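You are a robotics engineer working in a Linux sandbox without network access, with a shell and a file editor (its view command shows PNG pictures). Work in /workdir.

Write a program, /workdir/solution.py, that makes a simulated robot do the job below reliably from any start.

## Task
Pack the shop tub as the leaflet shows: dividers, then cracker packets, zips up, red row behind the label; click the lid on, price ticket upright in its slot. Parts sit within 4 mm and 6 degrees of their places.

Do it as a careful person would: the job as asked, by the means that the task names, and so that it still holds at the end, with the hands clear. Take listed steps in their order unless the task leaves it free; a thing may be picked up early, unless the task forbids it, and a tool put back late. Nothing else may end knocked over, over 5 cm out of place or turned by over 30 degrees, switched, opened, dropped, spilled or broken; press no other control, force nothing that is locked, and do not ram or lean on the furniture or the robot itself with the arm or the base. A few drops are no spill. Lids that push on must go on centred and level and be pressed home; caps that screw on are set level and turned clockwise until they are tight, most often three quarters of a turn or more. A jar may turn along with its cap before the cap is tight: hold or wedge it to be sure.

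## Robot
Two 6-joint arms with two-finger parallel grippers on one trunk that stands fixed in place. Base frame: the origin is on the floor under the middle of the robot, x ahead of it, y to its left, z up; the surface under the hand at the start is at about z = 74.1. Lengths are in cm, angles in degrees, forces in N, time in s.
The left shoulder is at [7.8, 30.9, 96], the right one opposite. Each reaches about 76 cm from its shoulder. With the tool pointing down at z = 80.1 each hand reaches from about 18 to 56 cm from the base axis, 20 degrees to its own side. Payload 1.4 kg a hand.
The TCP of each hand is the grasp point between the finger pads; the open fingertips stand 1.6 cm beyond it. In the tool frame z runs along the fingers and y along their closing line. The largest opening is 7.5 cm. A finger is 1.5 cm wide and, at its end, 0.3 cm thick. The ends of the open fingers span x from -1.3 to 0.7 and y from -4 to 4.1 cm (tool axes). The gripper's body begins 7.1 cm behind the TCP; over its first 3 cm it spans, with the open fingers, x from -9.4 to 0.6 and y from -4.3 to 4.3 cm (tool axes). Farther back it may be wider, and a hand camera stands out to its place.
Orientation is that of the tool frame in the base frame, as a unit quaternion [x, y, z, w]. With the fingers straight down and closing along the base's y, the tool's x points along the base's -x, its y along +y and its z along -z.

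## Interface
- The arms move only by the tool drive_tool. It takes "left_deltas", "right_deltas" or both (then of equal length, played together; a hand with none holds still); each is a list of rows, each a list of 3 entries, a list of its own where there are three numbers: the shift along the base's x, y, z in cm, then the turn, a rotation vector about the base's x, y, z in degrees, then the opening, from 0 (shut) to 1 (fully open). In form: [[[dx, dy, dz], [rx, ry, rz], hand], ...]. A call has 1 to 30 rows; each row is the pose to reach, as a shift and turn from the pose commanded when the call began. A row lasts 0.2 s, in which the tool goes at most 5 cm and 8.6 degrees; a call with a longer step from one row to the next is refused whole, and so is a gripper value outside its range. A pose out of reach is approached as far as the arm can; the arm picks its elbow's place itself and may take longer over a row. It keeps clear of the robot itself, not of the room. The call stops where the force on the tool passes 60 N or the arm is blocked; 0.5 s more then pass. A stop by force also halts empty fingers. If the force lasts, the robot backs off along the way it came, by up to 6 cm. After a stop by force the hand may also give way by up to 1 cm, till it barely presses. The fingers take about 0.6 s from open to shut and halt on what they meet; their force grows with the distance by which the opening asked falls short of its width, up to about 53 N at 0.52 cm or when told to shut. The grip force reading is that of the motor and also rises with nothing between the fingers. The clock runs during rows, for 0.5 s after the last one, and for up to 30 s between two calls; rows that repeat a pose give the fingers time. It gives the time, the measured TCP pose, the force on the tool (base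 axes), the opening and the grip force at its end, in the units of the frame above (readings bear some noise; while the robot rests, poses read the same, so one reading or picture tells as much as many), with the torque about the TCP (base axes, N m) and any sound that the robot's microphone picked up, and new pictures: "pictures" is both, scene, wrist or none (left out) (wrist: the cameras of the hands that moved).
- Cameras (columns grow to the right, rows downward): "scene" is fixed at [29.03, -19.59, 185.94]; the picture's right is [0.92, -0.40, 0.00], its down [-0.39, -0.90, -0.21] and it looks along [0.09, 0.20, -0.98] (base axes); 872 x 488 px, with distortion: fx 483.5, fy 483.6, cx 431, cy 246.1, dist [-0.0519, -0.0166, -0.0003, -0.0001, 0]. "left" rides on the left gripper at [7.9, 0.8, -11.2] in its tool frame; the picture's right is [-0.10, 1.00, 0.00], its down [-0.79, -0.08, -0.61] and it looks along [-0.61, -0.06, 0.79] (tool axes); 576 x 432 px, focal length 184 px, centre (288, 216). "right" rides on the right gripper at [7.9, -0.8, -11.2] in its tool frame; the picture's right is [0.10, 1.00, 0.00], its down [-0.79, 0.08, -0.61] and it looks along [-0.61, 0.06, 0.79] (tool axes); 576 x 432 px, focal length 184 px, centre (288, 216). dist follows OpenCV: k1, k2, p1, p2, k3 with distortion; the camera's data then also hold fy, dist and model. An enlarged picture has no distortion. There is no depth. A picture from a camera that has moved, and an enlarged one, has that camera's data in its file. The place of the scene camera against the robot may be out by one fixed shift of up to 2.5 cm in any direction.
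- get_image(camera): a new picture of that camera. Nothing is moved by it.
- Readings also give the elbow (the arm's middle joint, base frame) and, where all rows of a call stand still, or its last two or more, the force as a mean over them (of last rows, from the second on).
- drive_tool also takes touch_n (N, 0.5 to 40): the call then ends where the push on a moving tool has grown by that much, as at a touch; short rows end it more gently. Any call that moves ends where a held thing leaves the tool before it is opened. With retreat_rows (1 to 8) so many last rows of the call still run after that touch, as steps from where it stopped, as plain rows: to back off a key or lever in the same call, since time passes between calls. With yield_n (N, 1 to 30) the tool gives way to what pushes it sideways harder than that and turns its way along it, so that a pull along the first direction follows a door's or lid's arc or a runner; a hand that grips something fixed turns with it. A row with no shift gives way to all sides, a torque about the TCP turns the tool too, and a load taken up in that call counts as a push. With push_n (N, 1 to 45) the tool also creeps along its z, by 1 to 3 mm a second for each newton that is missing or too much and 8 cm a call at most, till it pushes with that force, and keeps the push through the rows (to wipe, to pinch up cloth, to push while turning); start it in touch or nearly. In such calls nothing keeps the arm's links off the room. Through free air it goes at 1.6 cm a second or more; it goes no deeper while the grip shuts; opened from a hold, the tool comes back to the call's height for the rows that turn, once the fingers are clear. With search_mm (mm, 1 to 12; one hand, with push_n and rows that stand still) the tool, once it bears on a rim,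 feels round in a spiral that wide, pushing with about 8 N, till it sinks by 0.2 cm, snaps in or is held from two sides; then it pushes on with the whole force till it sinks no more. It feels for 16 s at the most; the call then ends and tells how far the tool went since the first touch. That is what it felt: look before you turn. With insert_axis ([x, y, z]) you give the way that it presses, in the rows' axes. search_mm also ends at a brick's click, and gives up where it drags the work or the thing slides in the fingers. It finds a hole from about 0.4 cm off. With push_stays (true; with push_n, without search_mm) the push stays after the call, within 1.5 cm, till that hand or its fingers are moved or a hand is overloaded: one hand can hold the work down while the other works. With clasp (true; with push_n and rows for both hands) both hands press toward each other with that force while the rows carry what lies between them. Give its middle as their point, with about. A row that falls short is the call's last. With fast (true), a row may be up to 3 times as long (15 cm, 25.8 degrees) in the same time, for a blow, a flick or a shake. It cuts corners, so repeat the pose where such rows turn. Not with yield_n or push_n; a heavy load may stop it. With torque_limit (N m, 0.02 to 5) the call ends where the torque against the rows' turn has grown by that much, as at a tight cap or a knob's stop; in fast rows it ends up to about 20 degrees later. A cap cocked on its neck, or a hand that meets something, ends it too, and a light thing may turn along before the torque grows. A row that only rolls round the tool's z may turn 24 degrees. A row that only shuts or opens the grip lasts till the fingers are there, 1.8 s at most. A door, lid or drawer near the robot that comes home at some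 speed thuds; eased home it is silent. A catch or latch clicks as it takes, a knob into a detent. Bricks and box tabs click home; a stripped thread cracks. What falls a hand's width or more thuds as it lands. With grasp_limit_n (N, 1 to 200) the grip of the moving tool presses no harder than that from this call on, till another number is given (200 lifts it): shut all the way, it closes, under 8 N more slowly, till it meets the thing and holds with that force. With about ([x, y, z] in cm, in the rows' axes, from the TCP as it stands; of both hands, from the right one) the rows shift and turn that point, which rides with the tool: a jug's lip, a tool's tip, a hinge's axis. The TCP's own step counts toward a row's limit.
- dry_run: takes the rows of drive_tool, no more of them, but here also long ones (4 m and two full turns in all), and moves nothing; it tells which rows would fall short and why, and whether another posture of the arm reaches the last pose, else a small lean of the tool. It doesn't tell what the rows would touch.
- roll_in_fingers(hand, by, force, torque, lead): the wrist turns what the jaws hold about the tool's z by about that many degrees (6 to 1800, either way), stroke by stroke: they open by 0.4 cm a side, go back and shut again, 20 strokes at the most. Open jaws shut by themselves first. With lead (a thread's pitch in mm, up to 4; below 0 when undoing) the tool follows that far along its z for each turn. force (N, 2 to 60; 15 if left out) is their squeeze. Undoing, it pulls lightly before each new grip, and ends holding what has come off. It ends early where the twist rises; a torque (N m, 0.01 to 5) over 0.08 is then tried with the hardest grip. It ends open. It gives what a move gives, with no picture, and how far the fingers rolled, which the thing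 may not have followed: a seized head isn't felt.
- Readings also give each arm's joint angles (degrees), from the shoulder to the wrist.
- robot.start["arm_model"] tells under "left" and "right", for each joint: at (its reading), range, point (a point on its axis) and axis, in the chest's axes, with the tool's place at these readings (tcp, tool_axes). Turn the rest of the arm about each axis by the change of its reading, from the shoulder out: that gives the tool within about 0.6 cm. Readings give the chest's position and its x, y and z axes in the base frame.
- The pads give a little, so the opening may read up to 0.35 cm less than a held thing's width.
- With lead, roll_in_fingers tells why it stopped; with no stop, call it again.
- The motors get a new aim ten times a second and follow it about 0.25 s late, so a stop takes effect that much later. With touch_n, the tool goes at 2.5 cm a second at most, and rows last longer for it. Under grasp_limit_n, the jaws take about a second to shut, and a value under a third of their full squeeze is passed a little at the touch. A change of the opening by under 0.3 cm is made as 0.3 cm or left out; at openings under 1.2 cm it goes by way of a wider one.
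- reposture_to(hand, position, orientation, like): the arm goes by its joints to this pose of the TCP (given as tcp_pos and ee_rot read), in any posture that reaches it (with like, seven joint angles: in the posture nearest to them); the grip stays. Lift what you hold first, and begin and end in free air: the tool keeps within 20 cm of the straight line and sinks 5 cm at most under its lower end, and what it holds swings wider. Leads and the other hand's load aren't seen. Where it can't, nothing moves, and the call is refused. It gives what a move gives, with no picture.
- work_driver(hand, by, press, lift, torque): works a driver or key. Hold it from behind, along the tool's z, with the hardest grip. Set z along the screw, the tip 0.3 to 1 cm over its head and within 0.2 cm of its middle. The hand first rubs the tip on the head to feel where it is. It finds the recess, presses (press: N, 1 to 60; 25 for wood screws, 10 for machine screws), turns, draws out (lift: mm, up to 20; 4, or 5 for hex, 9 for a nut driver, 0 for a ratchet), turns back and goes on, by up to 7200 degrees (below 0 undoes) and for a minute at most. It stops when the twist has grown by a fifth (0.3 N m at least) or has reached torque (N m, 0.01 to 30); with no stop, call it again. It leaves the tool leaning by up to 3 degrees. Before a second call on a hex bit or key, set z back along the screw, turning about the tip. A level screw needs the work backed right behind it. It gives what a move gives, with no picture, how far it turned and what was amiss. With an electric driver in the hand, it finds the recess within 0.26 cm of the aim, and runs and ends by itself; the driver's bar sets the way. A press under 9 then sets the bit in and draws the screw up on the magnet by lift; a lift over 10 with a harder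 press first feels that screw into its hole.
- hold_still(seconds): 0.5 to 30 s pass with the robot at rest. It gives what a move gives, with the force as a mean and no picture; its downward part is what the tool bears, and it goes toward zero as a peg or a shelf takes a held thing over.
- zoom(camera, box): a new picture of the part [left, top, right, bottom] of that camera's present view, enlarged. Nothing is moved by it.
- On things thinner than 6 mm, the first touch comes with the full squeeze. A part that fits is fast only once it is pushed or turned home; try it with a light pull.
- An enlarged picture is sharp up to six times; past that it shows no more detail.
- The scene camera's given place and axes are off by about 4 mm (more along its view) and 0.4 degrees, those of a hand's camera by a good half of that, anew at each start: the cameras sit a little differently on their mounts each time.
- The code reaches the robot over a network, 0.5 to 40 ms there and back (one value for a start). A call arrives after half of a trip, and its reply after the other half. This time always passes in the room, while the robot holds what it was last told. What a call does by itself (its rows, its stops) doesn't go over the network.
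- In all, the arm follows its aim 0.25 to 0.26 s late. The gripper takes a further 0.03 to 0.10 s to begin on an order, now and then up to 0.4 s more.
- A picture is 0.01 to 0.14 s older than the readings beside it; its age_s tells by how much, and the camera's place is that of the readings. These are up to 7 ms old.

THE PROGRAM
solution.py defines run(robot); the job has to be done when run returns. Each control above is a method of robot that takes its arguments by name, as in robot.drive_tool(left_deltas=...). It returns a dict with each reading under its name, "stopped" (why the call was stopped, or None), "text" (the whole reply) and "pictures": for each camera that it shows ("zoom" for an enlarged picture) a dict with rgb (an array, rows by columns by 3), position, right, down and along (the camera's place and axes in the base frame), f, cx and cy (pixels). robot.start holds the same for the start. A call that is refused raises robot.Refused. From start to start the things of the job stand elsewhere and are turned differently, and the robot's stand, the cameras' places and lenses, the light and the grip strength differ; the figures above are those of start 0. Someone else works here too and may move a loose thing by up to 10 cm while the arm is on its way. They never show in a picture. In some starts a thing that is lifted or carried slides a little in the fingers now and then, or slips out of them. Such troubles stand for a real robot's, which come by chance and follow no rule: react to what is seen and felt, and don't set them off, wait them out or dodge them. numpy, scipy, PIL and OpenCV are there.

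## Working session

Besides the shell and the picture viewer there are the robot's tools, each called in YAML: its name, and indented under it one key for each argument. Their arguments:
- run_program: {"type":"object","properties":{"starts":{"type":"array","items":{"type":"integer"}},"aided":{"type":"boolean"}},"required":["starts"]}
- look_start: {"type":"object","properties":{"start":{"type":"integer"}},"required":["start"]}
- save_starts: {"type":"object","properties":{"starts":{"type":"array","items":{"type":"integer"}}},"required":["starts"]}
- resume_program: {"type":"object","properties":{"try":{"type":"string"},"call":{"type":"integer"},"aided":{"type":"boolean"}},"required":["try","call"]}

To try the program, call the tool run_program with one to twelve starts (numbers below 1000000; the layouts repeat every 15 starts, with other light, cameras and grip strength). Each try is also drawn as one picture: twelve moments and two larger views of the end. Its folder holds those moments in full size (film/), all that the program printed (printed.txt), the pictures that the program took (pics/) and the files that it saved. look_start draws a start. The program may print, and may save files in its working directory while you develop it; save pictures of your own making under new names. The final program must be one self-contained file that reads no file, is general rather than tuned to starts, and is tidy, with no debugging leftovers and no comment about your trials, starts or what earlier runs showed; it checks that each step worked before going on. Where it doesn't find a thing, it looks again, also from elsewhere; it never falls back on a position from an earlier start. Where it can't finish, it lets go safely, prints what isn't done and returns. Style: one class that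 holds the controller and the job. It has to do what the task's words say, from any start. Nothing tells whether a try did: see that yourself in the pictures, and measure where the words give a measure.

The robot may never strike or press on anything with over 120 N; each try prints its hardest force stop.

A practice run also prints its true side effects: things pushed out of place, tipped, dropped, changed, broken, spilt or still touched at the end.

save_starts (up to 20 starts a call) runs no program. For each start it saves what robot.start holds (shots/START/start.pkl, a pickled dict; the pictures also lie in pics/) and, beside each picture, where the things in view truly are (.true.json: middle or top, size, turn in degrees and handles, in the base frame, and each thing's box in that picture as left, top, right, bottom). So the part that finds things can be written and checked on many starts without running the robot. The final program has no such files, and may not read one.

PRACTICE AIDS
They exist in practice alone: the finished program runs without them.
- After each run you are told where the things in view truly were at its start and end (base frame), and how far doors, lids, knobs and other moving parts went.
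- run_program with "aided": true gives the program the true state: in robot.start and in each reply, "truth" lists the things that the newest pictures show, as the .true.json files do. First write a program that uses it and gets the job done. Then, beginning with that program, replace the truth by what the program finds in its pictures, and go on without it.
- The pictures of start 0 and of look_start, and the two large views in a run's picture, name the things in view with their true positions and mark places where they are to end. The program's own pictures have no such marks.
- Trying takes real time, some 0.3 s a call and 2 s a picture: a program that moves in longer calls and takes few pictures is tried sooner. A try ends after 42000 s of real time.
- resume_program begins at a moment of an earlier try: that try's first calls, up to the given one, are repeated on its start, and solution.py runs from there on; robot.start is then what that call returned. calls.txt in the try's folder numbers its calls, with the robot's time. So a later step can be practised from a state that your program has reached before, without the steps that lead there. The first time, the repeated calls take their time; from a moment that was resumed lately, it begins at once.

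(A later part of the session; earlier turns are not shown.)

```bash
cd /workdir && du -sh /workdir && cat dev/e9.py && cat src/d_core.py
```

```text
6.9G	/workdir
def experiment(robot):
    s=auto(robot); s.verbose=False
    for a in s.arms: s.park(a,(30,45,106,0,30))
    rng=np.random.default_rng(1); out=[]
    while len(out)<900:
        arm=s.arms[len(out)%2]; el=rng.uniform(30,75); az=rng.uniform(-180,180)
        T=shift(rng.uniform(18,42),rng.uniform(-45,45),rng.uniform(75.5,84))@turn(W,az)@turn(V,90+el)@turn(W,rng.uniform(0,360))
        j=s.joints_for(arm,T)
        if j is None: continue
        up=s.raised(arm,T,7); up=j if up is None else up
        rows=[]
        for q in [*np.linspace(arm.joints,up,16)[1:],*np.linspace(up,j,5)[1:]]:
            p=forward(arm.chain,q)@arm.rest; rows.append([(p[:3,3]-arm.reading[:3,3]).tolist(),(turn_vector(p[:3,:3]@arm.reading[:3,:3].T)/DEG).tolist(),.3])
        try: r=robot.dry_run(**{arm.name+'_deltas':rows})
        except robot.Refused as e: continue
        out.append((arm.name,T,j,r['text']))
    pickle.dump(out,open('dry.pkl','wb')); say(str(r.keys()))


class Packer:
    """The filter, the arms' control and the job."""

    PLAY = np.array([.15, .15, .15, .25, .25, .25])

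    def __init__(self, robot):
        self.robot = robot
        self.mean, self.covariance = np.zeros(0), np.zeros((0, 0))
        self.scale = self.unknown([.025])
        self.left, self.right = self.arms = [self.new_arm(name) for name in ('left', 'right')]
        self.read(robot.start)
        self.things, self.heard = [], ''
        self.prepare_job()

    # ------------------------------------------------------------ filter

    def unknown(self, sigma):
        slots = np.arange(len(sigma)) + len(self.mean)
        self.mean = np.r_[self.mean, np.zeros(len(sigma))]
        self.covariance = np.pad(self.covariance, (0, len(sigma)))
        self.covariance[slots, slots] = np.square(sigma)
        return slots

    def new_arm(self, name):
        start = self.robot.start
        data, camera = start['arm_model'][name], start['pictures'][name]
        chest = frame(np.array(start['chest axes']).T, start['chest position'])
        axes = np.array(data['axis'])[JOINTS] @ chest[:3, :3].T
        chain = Record(axes=axes / np.linalg.norm(axes, axis=1)[:, None], zero=np.array(data['at'])[JOINTS],
                       points=apply(chest, np.array(data['point'])[JOINTS]),
                       tool=self.squared(chest @ frame(np.array(data['tool_axes']).T, data['tcp'])))
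        hand = frame(from_quaternion(start[name + '_ee_rot']), start[name + '_tcp_pos'])
        eye = self.squared(frame(np.array([camera['right'], camera['down'], camera['along']]).T, camera['position']))
        limits = np.array(data['range'])[JOINTS] + (3, -3)
        limits[2, 0] = 30
        arm = Record(name=name, side=1 if name == 'left' else -1, chain=chain, limits=limits, joints=chain.zero,
                     mount=inverse(hand) @ eye, focal=camera['f'], size=np.array(camera['rgb'].shape[1::-1]),
                     offset=self.unknown([1, 1, 1, 3.5, 3.5, 3.5]), play=self.unknown(self.PLAY),
                     base=self.unknown([2.5, 2.5, 1.6] if name == 'left' else [0, 0, 1.6]),
                     sag=self.unknown([1, .6, .5, .5, .4, .4]), seat=self.unknown(sigmas(.2, .25)),
                     grip=1., parent=None)
        arm.slots = np.r_[arm.offset, arm.play, arm.base, arm.sag, arm.seat]
        return arm

    @staticmethod
    def squared(pose):
        left, _, right = np.linalg.svd(pose[:3, :3])
        return frame(left @ right, pose[:3, 3])

    def new_thing(self, name, shape, hull, repeats=(), enough=.6, **handling):
        """hull is the box to keep clear of; repeats are the steps at which the thing looks the same."""
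        thing = Record(name=name, shape=shape, hull=np.reshape(hull, (3, 2)), repeats=repeats, enough=enough,
                       parent=None, base=None, settled=True, fallen=False, stops=0,
                       slots=self.unknown([0.] * 6), **handling)
        self.things.append(thing)
        return thing

    def assume(self, thing, parent, base, sigma):
        """Starts a thing afresh at base in its parent's frame; no parent means on the table."""
        thing.parent, thing.base = parent, base
        self.mean[thing.slots] = self.covariance[thing.slots] = self.covariance[:, thing.slots] = 0
        self.loosen(thing, sigma)

    def assume_standing(self, thing, pose, length=5., angle=20.):
        base = shift(*pose[:2, 3]) @ turn(W, heading(pose))
        self.assume(thing, None, base, sigmas((length, length, .03), (.1, .1, angle)))

    def loosen(self, thing, sigma, about=np.eye(4)):
        """Adds to a thing's uncertainty, along and round the axes of a frame that is given in its own."""
        lever = np.kron(np.eye(2), about[:3, :3])
        lever[:3, 3:] = np.cross(about[:3, 3], about[:3, :3].T).T
        self.covariance[np.ix_(thing.slots, thing.slots)] += lever * np.square(sigma) @ lever.T

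    def pose(self, item, state=None):
        """The pose of a thing or a hand, or with None that of the table."""
        state = self.mean if state is None else state
        if item is None:
            return on_table()
        if not self.is_arm(item):
            return self.pose(item.parent, state) @ item.base @ twist(state[item.slots])
        error = state[item.offset] + state[item.play] + state[item.sag] * stretch(item.joints)
        pose = forward(item.chain, item.joints + error) @ item.rest
        pose[:3, 3] = ORIGIN + (pose[:3, 3] + state[item.base] - ORIGIN) / (1 + state[self.scale[0]])
        return pose

    def is_arm(self, item):
        return item is self.left or item is self.right

    def eye(self, arm, state=None):
        state = self.mean if state is None else state
        mount = arm.mount @ twist(state[arm.seat])
        mount[:3, 3] /= 1 + state[self.scale[0]]
        return self.pose(arm, state) @ mount

    def seen_from(self, arm, thing, state=None):
        """A thing's pose in a camera's frame, and how its twist follows the filter's state."""
        state = self.mean if state is None else state
        slots, item = [*self.scale, *arm.slots], thing
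        while item is not None:
            slots, item = slots + list(item.slots), item.parent
        pose = inverse(self.eye(arm, state)) @ self.pose(thing, state)
        slope = np.zeros((6, len(state)))
        for slot in set(slots):
            nudged = state.copy()
            nudged[slot] += 1e-4
            slope[:, slot] = untwist(inverse(self.eye(arm, nudged) @ pose) @ self.pose(thing, nudged)) * 1e4
        return pose, slope

    def update(self, arm, thing, found):
        damp = np.linalg.inv(np.eye(6) + found.information * sigmas(.02, .06) ** 2)
        information, pull, state = damp @ found.information, damp @ found.pull, self.mean
        for _ in range(3):
            pose, slope = self.seen_from(arm, thing, state)
            cross = self.covariance @ slope.T
            gain = cross @ np.linalg.inv(np.eye(6) + information @ slope @ cross)
            away = untwist(inverse(found.pose) @ pose) + slope @ (self.mean - state)
            state = self.mean + gain @ (pull - information @ away)
        self.mean = state
        self.covariance -= gain @ information @ cross.T
        self.covariance = (self.covariance + self.covariance.T) / 2

    def read(self, reply):
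        """Takes in the readings; joints that have moved forget their play."""
        for arm in self.arms:
            joints = np.array(reply[arm.name + '_joint angles'])[JOINTS]
            travel = np.abs(joints - arm.joints)
            keep = np.exp(-travel / 3 - np.linalg.norm(travel) / 30)
            self.mean[arm.play] *= keep
            self.covariance[arm.play] *= keep[:, None]
            self.covariance[:, arm.play] *= keep
            self.covariance[arm.play, arm.play] += (1 - keep ** 2) * self.PLAY ** 2
            self.covariance[arm.offset, arm.offset] += .03 ** 2 * np.linalg.norm(travel) / 30
            arm.joints, arm.width = joints, reply[arm.name + '_grip_width']
            arm.force = np.array(reply[arm.name + '_wrist_force'])
            arm.reading = frame(from_quaternion(reply[arm.name + '_ee_rot']), reply[arm.name + '_tcp_pos'])
            arm.rest = inverse(forward(arm.chain, joints)) @ arm.reading

    # ------------------------------------------------------------ looking

    def photograph(self, arm, points=None, margin=1.5):
        """A picture enlarged to show the points, or else the whole view."""
        half, middle = arm.size / 2, arm.size / 2
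        if points is not None:
            points = apply(inverse(self.eye(arm)), points)
            spots = np.clip(project(Record(focal=arm.focal, centre=half), points), 0, arm.size)
            reach = np.ptp(spots, axis=0) / 2 + margin * arm.focal / max(np.median(points[:, 2]), 5)
            half = np.ceil(np.clip((reach / half).max(), 1 / 6, 1) * half / (4, 3) - 1e-6) * (4, 3)
            middle = np.clip((spots.min(0) + spots.max(0)) // 2, half, arm.size - half)
        reply = self.robot.zoom(camera=arm.name, box=[int(k) for k in (*(middle - half), *(middle + half))])
        picture = reply['pictures']['zoom']
        return Record(arm=arm, rgb=np.asarray(picture['rgb'], np.float32), focal=picture['f'], covers=[],
                      centre=np.array([picture['cx'], picture['cy']]) - .5)

    def whole(self, thing):
        """A thing's model together with the parts that are settled in it."""
        parts = [part for part in self.things if part.parent is thing and part.settled]
        return joined(thing.shape, *(placed(part.shape, part.base) for part in parts)) if parts else thing.shape

    def extent(self, *things):
        return np.vstack([apply(self.pose(thing), self.whole(thing).edges[:, POINT]) for thing in things])

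    def cover(self, view, thing):
        back = inverse(self.eye(view.arm))
        others = [(other, other.shape) for other in self.things if other.base is not None and other is not thing
                  and not (other.parent is thing and other.settled)]
        others += [(arm, hand_model(arm.width)) for arm in self.arms]
        view.covers = [(back @ self.pose(item), shape.blocks) for item, shape in others]

    def measure(self, view, thing, starts=(None,), reach=None):
        expected, slope = self.seen_from(view.arm, thing)
        spread, shape = slope @ self.covariance @ slope.T, self.whole(thing)
        self.cover(view, thing)
        return max((fit(view, shape, expected, spread, start, reach) for start in starts),
                   key=lambda found: found.agreed * found.score * (1 - .15 * (found.surprise > 50)))

    def lies_flat(self, part, pose):
        return abs(pose[2, 1]) > .993 and self.height(pose @ shift(*part.hull.mean(1))) < part.hull[1, 1] + .5

    def jolt(self, thing):
        """Allows for a slip of a thing in the fingers, or for a nudge where it stands."""
        if self.is_arm(thing.parent):
            self.loosen(thing, sigmas((.5, .05, .5), (6, 25, 1) if thing.fallen else (1, 6, 1)), thing.grasp)
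        elif thing.parent is None and not thing.fallen:
            self.loosen(thing, sigmas((.4, .4, 0), (0, 0, 2.5)))
        elif self.lies_flat(thing, self.pose(thing)):
            self.loosen(thing, sigmas((.3, .05, .3), (.3, 3, .3)))
        else:
            self.loosen(thing, sigmas(.3, 3))

    def track(self, view, thing):
        """Corrects the filter by a thing that the picture shows about where it is expected."""
        found = self.measure(view, thing)
        before = self.covariance.copy()
        if found.score < .95:
            self.jolt(thing)
            expected, slope = self.seen_from(view.arm, thing)
            draws = np.random.default_rng(0).multivariate_normal(ZERO.repeat(2), slope @ self.covariance @ slope.T, 8)
            starts = [None] + [expected @ twist(1.2 * draw) for draw in draws]
            starts += [expected @ shift(u) for u in (-1.4, 1.4) if thing.hull[0, 1] > 4]
            if thing.repeats and found.score < .8:
                pose = self.pose(thing)
                starts += self.guesses(view, thing, pose[:2, 3], (8, 8), heading(pose) + np.arange(-9, 10, 3))[0][:5]
            elif self.is_arm(thing.parent):
                pivot, most = thing.grasp, 99 if thing.fallen else 27
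                starts += [expected @ pivot @ turn(V, angle) @ inverse(pivot) for angle in range(-most, most + 1, 6)]
            moved = self.measure(view, thing, starts)
            if moved.agreed > 1.12 * found.agreed + 2 and moved.score > found.score or found.surprise > 50:
                found = moved
            else:
                self.covariance = before.copy()
        if found.score < thing.enough or found.surprise > 50 or found.agreed < 6:
            self.covariance = before
            return False
        self.update(view.arm, thing, found)
        return True

    def guesses(self, view, thing, middle, extent, yaws):
        """Likely poses, in the camera's frame, of a thing within extent of middle, and their error in px."""
        eye = self.eye(view.arm)
        grid = np.mgrid[-extent[0]:extent[0] + .1:.8, -extent[1]:extent[1] + .1:.8, 0:1].reshape(3, -1).T
        centre = inverse(eye) @ on_table(*middle)
        slack = int(np.clip(.6 * view.focal / np.linalg.norm(centre[:3, 3]), 2, 9))
        poses = [centre @ turn(W, yaw) for yaw in yaws]
        return search(view, self.whole(thing), poses, grid @ eye[:3, :3], slack, 10), 2.2 * slack

    def candidate(self, view, thing, middle, extent, yaws):
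        """The best fit of a thing that stands within extent of middle, and its pose; changes nothing."""
        eye, (starts, reach) = self.eye(view.arm), self.guesses(view, thing, middle, extent, yaws)
        before, fits = (self.mean.copy(), self.covariance.copy(), thing.parent, thing.base), []
        for _ in range(4):
            for start in starts:
                self.assume_standing(thing, eye @ start, 8., 25.)
                fits.append(self.measure(view, thing, reach=reach))
            best = np.argmax([found.agreed * found.score * (found.surprise < 40) for found in fits])
            if best < len(fits) - len(starts):
                break
            starts = [fits[best].pose @ shift(way * u, way * v) for u, v in thing.repeats for way in (-1, 1)]
        self.mean, self.covariance, thing.parent, thing.base = before
        return fits[best], eye @ fits[best].pose

    def make_out(self, views, part, middle, extent):
        """The fit of a part that lies anyhow within extent of middle, from pairs of views."""
        if not views:
            return Record(pose=np.eye(4), merit=0)
        grid = np.mgrid[0:2 * extent + 6:.5, 0:2 * extent + 6:.5, 0:19:.5]
        space = Record(low=np.r_[middle[:2] - extent - 3, ORIGIN[2] + .1], step=.5, size=grid.shape[1:])
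        grid, points = grid.reshape(3, -1).T + space.low, np.zeros((0, 3))
        space.taken = self.room(grid, part, self.tub, self.tray, self.rack, exact=True) < .3
        if part.wrinkled:
            points = thinned(np.vstack([wrinkles(*pair) for pair in zip(views[::2], views[1::2])]))
            points = points[(self.room(points, part, exact=True) > .4) & (points[:, 2] > ORIGIN[2] + .8)
                            & (np.abs(points - middle)[:, :2].max(1) < extent + 2)]
            counts = np.bincount(cells_of(space, points), minlength=len(grid)).reshape(space.size)
            space.skin = np.minimum(gaussian_filter(counts * 1., .9) * 2, 1).ravel()
        else:
            space.skin = np.mean([tinted(view, int(part.shape.edges[0, TINT]), grid) for view in views], 0) ** 2 * .7
        for view in views[::2]:
            view.open = ~np.any([hidden(apply(inverse(view.eye @ cover), grid), inverse(cover)[:3, 3], blocks)
                                 for cover, blocks in view.covers], axis=0)
        starts = sift(views[::2], space, part.shape.edges, part.source, 14)
        fits = [fit_all(views, points, part.shape, start) for start in starts]
        core = (box_points(part.hull) + part.hull.mean(1)) / 2
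        for found in fits:
            body, upward = apply(found.pose, box_points(part.hull, 1.)), found.pose[2, :3]
            free = space.taken[cells_of(space, apply(found.pose, core))].mean() < .5
            lying = body[:, 2].min() < ORIGIN[2] + 1.2 and np.abs(upward).max() > .92
            supported = lying or self.room(body, part, exact=True).min() < 1.2
            found.merit = (found.merit + .06 * upward[2]) * free * (1 if supported else .5)
        return max(fits, key=lambda found: found.merit)

    def find(self, arm, thing, middle, extent, yaws):
        """Searches the camera's view for a standing thing, then an enlargement of the likeliest place."""
        corners = np.array([(x, y, z) for x in (-1, 1) for y in (-1, 1) for z in (0, 1)])
        view = self.photograph(arm, apply(on_table(*middle), corners * (*extent, 9)), 5.)
        _, pose = self.candidate(view, thing, middle, extent, yaws)
        view = self.photograph(arm, apply(pose, self.whole(thing).edges[:, POINT]), 4.)
        found, pose = self.candidate(view, thing, pose[:2, 3], (4.8, 4.8), heading(pose) + np.arange(-16, 17, 4))
        if found.score < thing.enough or found.agreed < 20 or found.surprise > 40:
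            return False
        expected, slope = self.seen_from(arm, thing)
        away = untwist(inverse(expected) @ found.pose)[:2]
        if away @ np.linalg.solve(slope[:2] @ self.covariance @ slope[:2].T, away) > 12:
            self.assume_standing(thing, pose, 8., 25.)
        self.update(arm, thing, found)
        return True

    # ------------------------------------------------------------ moving

    def joints_for(self, arm, target, near=None):
        """The joint readings that truly bring the hand to target, or None if it is out of reach."""
        error = self.mean[arm.offset] + self.mean[arm.play]
        position = ORIGIN + (target[:3, 3] - ORIGIN) * (1 + self.mean[self.scale[0]]) - self.mean[arm.base]
        if near is None:
            bearing = self.bearing(arm, position)
            spin = np.clip((heading(target @ turn(V, 180)) - bearing + 180) % 360 - 180, -110, 110)
            near = np.array([-arm.side * bearing, 45, 75, 45, 90, arm.side * spin])
        joints, miss = solve_joints(arm.chain, frame(target[:3, :3], position) @ inverse(arm.rest), near + error,
                                    arm.limits + error[:, None])
        return joints - error - self.mean[arm.sag] * stretch(joints - error) if miss < .03 else None

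    def reaches(self, arm, *targets):
        return all(self.joints_for(arm, target) is not None for target in targets)

    def drive(self, arm, path, grip=None, **options):
        """Plays joint readings as rows; returns why the call was stopped, if it was."""
        arm.grip = arm.grip if grip is None else float(np.clip(grip, 0, 1))
        poses = [forward(arm.chain, joints) @ arm.rest for joints in path]
        for first in range(0, len(poses), 18):
            rows, last = [], arm.reading
            for pose in poses[first:first + 18]:
                step = untwist(inverse(last) @ pose)
                count = int(np.ceil(max(np.linalg.norm(step[:3]) / 4.8, np.linalg.norm(step[3:]) / DEG / 8.2, .5)))
                for between in (blend(last, pose, (k + 1) / count) for k in range(count)):
                    spin = turn_vector(between[:3, :3] @ arm.reading[:3, :3].T) / DEG
                    rows.append([(between[:3, 3] - arm.reading[:3, 3]).tolist(), spin.tolist(), arm.grip])
                last = pose
            reply = self.robot.drive_tool(**{arm.name + '_deltas': rows[:30]}, pictures='none', **options)
            self.read(reply)
            self.heard += reply.get('heard') or ''
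            if 'left the tool' in (reply['stopped'] or ''):
                raise Slipped('a thing slipped out of the %s hand' % arm.name)
            if reply['stopped']:
                return reply['stopped']
        return None

    def glide(self, arm, *targets, pace=2.5, wait=0, **options):
        """Moves the hand along straight lines after wait rows; pace is in cm a row."""
        path, joints, last = [arm.joints] * wait, arm.joints, self.pose(arm)
        for target in targets:
            step = untwist(inverse(last) @ target)
            count = int(np.ceil(max(np.linalg.norm(step[:3]), np.linalg.norm(step[3:]) / DEG / 2.4, .01) / pace))
            for k in range(count):
                joints = self.joints_for(arm, blend(last, target, (k + 1) / count), joints)
                if joints is None:
                    raise Setback('a place is out of the %s arm\'s reach' % arm.name)
                path.append(joints)
            last = target
        return self.drive(arm, path, **options)

    def carried(self, arm):
        return next((thing for thing in self.things if thing.parent is arm), None)

    def probes(self, arm, opening):
        """Points on the outside of a hand, its camera and its load, in the tool's frame."""
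        points = [hand_points(opening)]
        load = self.carried(arm)
        if load is not None:
            points.append(apply(self.in_hand(load), box_points(load.hull)))
        return np.vstack(points)

    def in_hand(self, thing):
        return thing.base @ twist(self.mean[thing.slots])

    def room(self, points, *ignore, exact=False):
        """How far each of the points stays from the things on the table: from their hulls, unless exact."""
        least = np.full(len(points), np.inf)
        for thing in self.things:
            if not self.is_arm(thing.parent) and not any(thing is other for other in ignore):
                local = apply(inverse(self.pose(thing)), points)
                for box in thing.shape.solids if exact else [thing.hull]:
                    least = np.minimum(least, np.maximum(box[:, 0] - local, local - box[:, 1]).max(1))
        return least

    def headroom(self, points, *ignore):
        return np.minimum(self.room(points, *ignore), points[:, 2] - ORIGIN[2]).min()

    def pose_at(self, arm, joints):
        now, arm.joints = arm.joints, joints
        pose, arm.joints = self.pose(arm), now
        return pose

    def raised(self, arm, pose, rise):
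        """Joints for a pose lifted by rise, with the fingers leant outward as far as the reach asks."""
        across = np.cross(W, self.outward(arm, pose))
        for lean in range(0, 41, 5):
            joints = self.joints_for(arm, frame(rotation(-across * lean * DEG) @ pose[:3, :3], pose[:3, 3] + rise * W))
            if joints is not None:
                return joints
        return None

    def travel(self, arm, target, opening=None):
        """Moves the hand through free air by its joints, in as low an arch as clears everything."""
        goal, start = self.joints_for(arm, target), self.pose(arm)
        if goal is None:
            raise Setback('a place is out of the %s arm\'s reach' % arm.name)
        probes, best = self.probes(arm, max(arm.width, opening or 0)), None
        ends = min(self.headroom(apply(pose, probes)) for pose in (start, target))
        for rise in (0, 2, 4, 7, 10):
            stops = [self.raised(arm, pose, rise) for pose in (start, target)] if rise else []
            path = [arm.joints]
            for stop in [joints for joints in stops if joints is not None] + [goal]:
                count = 1 + int(np.abs(stop - path[-1]).max() / 4)
                path += list(np.linspace(path[-1], stop, count + 1)[1:])
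            middle = path[len(path) // 4:-(len(path) // 4) or None]
            room = min(self.headroom(apply(self.pose_at(arm, joints), probes)) - needed
                       for part, needed in ((path, min(ends - .2, 1.5)), (middle, min(ends + .5, 1.5)))
                       for joints in part)
            if best is None or room > best[0] + .05:
                best = room, path
            if room >= 0:
                break
        path = best[1]
        path = path[1:-1] + [(path[-2] + 3 * goal) / 4, goal]
        if self.drive(arm, path, None if opening is None else opening / OPEN):
            raise Setback('the %s arm was stopped on its way' % arm.name)

    def above(self, arm, pose, rise):
        """The pose lifted by rise, or by as much of it as the arm reaches."""
        for part in (1, .8, .6, .4, .2):
            joints = self.raised(arm, pose, rise * part)
            if joints is not None:
                return self.pose_at(arm, joints)
        return pose

    def lift(self, arm, straight, rise):
        """Takes the hand up by rise, of which the first part is straight up."""
        pose = self.pose(arm)
        steps = [shift(z=height) @ pose for height in range(1, straight + 1)]
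        highest = [step for step in steps if self.reaches(arm, step)][-1:]
        self.glide(arm, *highest, self.above(arm, pose, rise), pace=1.6)

    def press(self, arm, force, rows=8):
        self.drive(arm, [arm.joints] * rows, push_n=force, insert_axis=[0, 0, -1])

    def relax(self, arm, most=7):
        """Eases off a press, by which the soft joints have been bent, to so many N at most."""
        for _ in range(4):
            if arm.force[2] > most:
                self.glide(arm, shift(z=(arm.force[2] - most + 4) / 25) @ self.pose(arm), pace=.6)

    def set_grip(self, arm, opening, **options):
        """Opens or shuts the fingers to so many cm."""
        self.drive(arm, [arm.joints] * 2, opening / OPEN, **options)

    def vantage(self, arm, point, yaw, pitch, roll, distance, ahead=10.):
        """The hand's pose that shows a point so many degrees ahead of the fingers' direction."""
        pose = tool(yaw, pitch, roll)
        ray = pose[:3, :3] @ (-np.sin(ahead * DEG), 0, np.cos(ahead * DEG))
        return shift(*(point - distance * ray - pose[:3, :3] @ arm.mount[:3, 3])) @ pose

    def lookout(self, arm, poses):
        """Takes a camera to the first of the poses that is high enough, if possible with the elbow well bent."""
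        poses = [pose for pose in poses if self.height(pose) > 16 and self.reaches(arm, pose)]
        if poses:
            pose = max(poses, key=lambda pose: min(self.joints_for(arm, pose)[2], BENT))
            self.travel(arm, pose, None if self.carried(arm) else OPEN)
        return bool(poses)

    def bearing(self, arm, point):
        way = point - arm.chain.points[0]
        return np.arctan2(way[1], way[0]) / DEG

    def outward(self, arm, pose):
        return turn(W, self.bearing(arm, pose[:3, 3]))[:3, 0]

    def height(self, pose):
        return pose[2, 3] - ORIGIN[2]
```

resume_program:
  try: "132_start181"
  call: 58

```text
start 181: the program ran to its end; ended at 119 s after 902 calls; force stops 0; side effects: none; picture: runs/133_start181/film.png
truly, at the start (base frame, cm): shop tub middle [57.2, 0.9, 78.8], turned -120.0 degrees; red cracker packet middle [51.0, -24.9, 78.8], turned -131.0 degrees; red cracker packet middle [62.4, -26.0, 78.8], turned -131.0 degrees; red cracker packet middle [43.1, -26.9, 78.8], turned -131.0 degrees; orange cracker packet middle [51.8, -16.8, 78.8], turned -131.0 degrees; orange cracker packet middle [53.7, -36.0, 78.8], turned -131.0 degrees; orange cracker packet middle [54.5, -28.0, 78.8], turned -131.0 degrees; green cracker packet middle [58.9, -22.9, 78.8], turned -131.0 degrees; green cracker packet middle [47.5, -21.9, 78.8], turned -131.0 degrees; green cracker packet middle [50.2, -33.0, 78.8], turned -131.0 degrees; white cracker packet middle [58.1, -31.0, 78.8], turned -131.0 degrees; white cracker packet middle [55.3, -19.9, 78.8], turned -131.0 degrees; white cracker packet middle [46.7, -29.9, 78.8], turned -131.0 degrees; short divider middle [49.8, 27.1, 77.3], turned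 -83.0 degrees; short divider middle [52.3, 27.4, 77.3], turned -83.0 degrees; long divider middle [54.7, 27.7, 77.3], turned -83.0 degrees
truly, at the end (base frame, cm): shop tub middle [38.6, -1.7, 78.8], turned -91.0 degrees; red cracker packet middle [51.0, -24.9, 78.8], turned -131.0 degrees; red cracker packet middle [62.4, -26.0, 78.8], turned -131.0 degrees; red cracker packet middle [43.1, -26.9, 78.8], turned -131.0 degrees; orange cracker packet middle [51.8, -16.8, 78.8], turned -131.0 degrees; orange cracker packet middle [53.7, -36.0, 78.8], turned -131.0 degrees; orange cracker packet middle [54.5, -28.0, 78.8], turned -131.0 degrees; green cracker packet middle [58.9, -22.9, 78.8], turned -131.0 degrees; green cracker packet middle [47.5, -21.9, 78.8], turned -131.0 degrees; green cracker packet middle [50.2, -33.0, 78.8], turned -131.0 degrees; white cracker packet middle [58.1, -31.0, 78.8], turned -131.0 degrees; white cracker packet middle [55.3, -19.9, 78.8], turned -131.0 degrees; white cracker packet middle [46.7, -29.9, 78.8], turned -131.0 degrees; short divider middle [49.8, 27.1, 77.3], turned -83.0 degrees; short divider middle [52.3, 27.4, 77.3], turned -83.0 degrees; long divider middle [54.7, 27.7, 77.3], turned -83.0 degrees
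resume (np.float64(0.09000000000000058), '132_start181', 's01')
dict_keys(['stopped', 'text', 'every row is in reach', 'pictures'])
real 73 s
```

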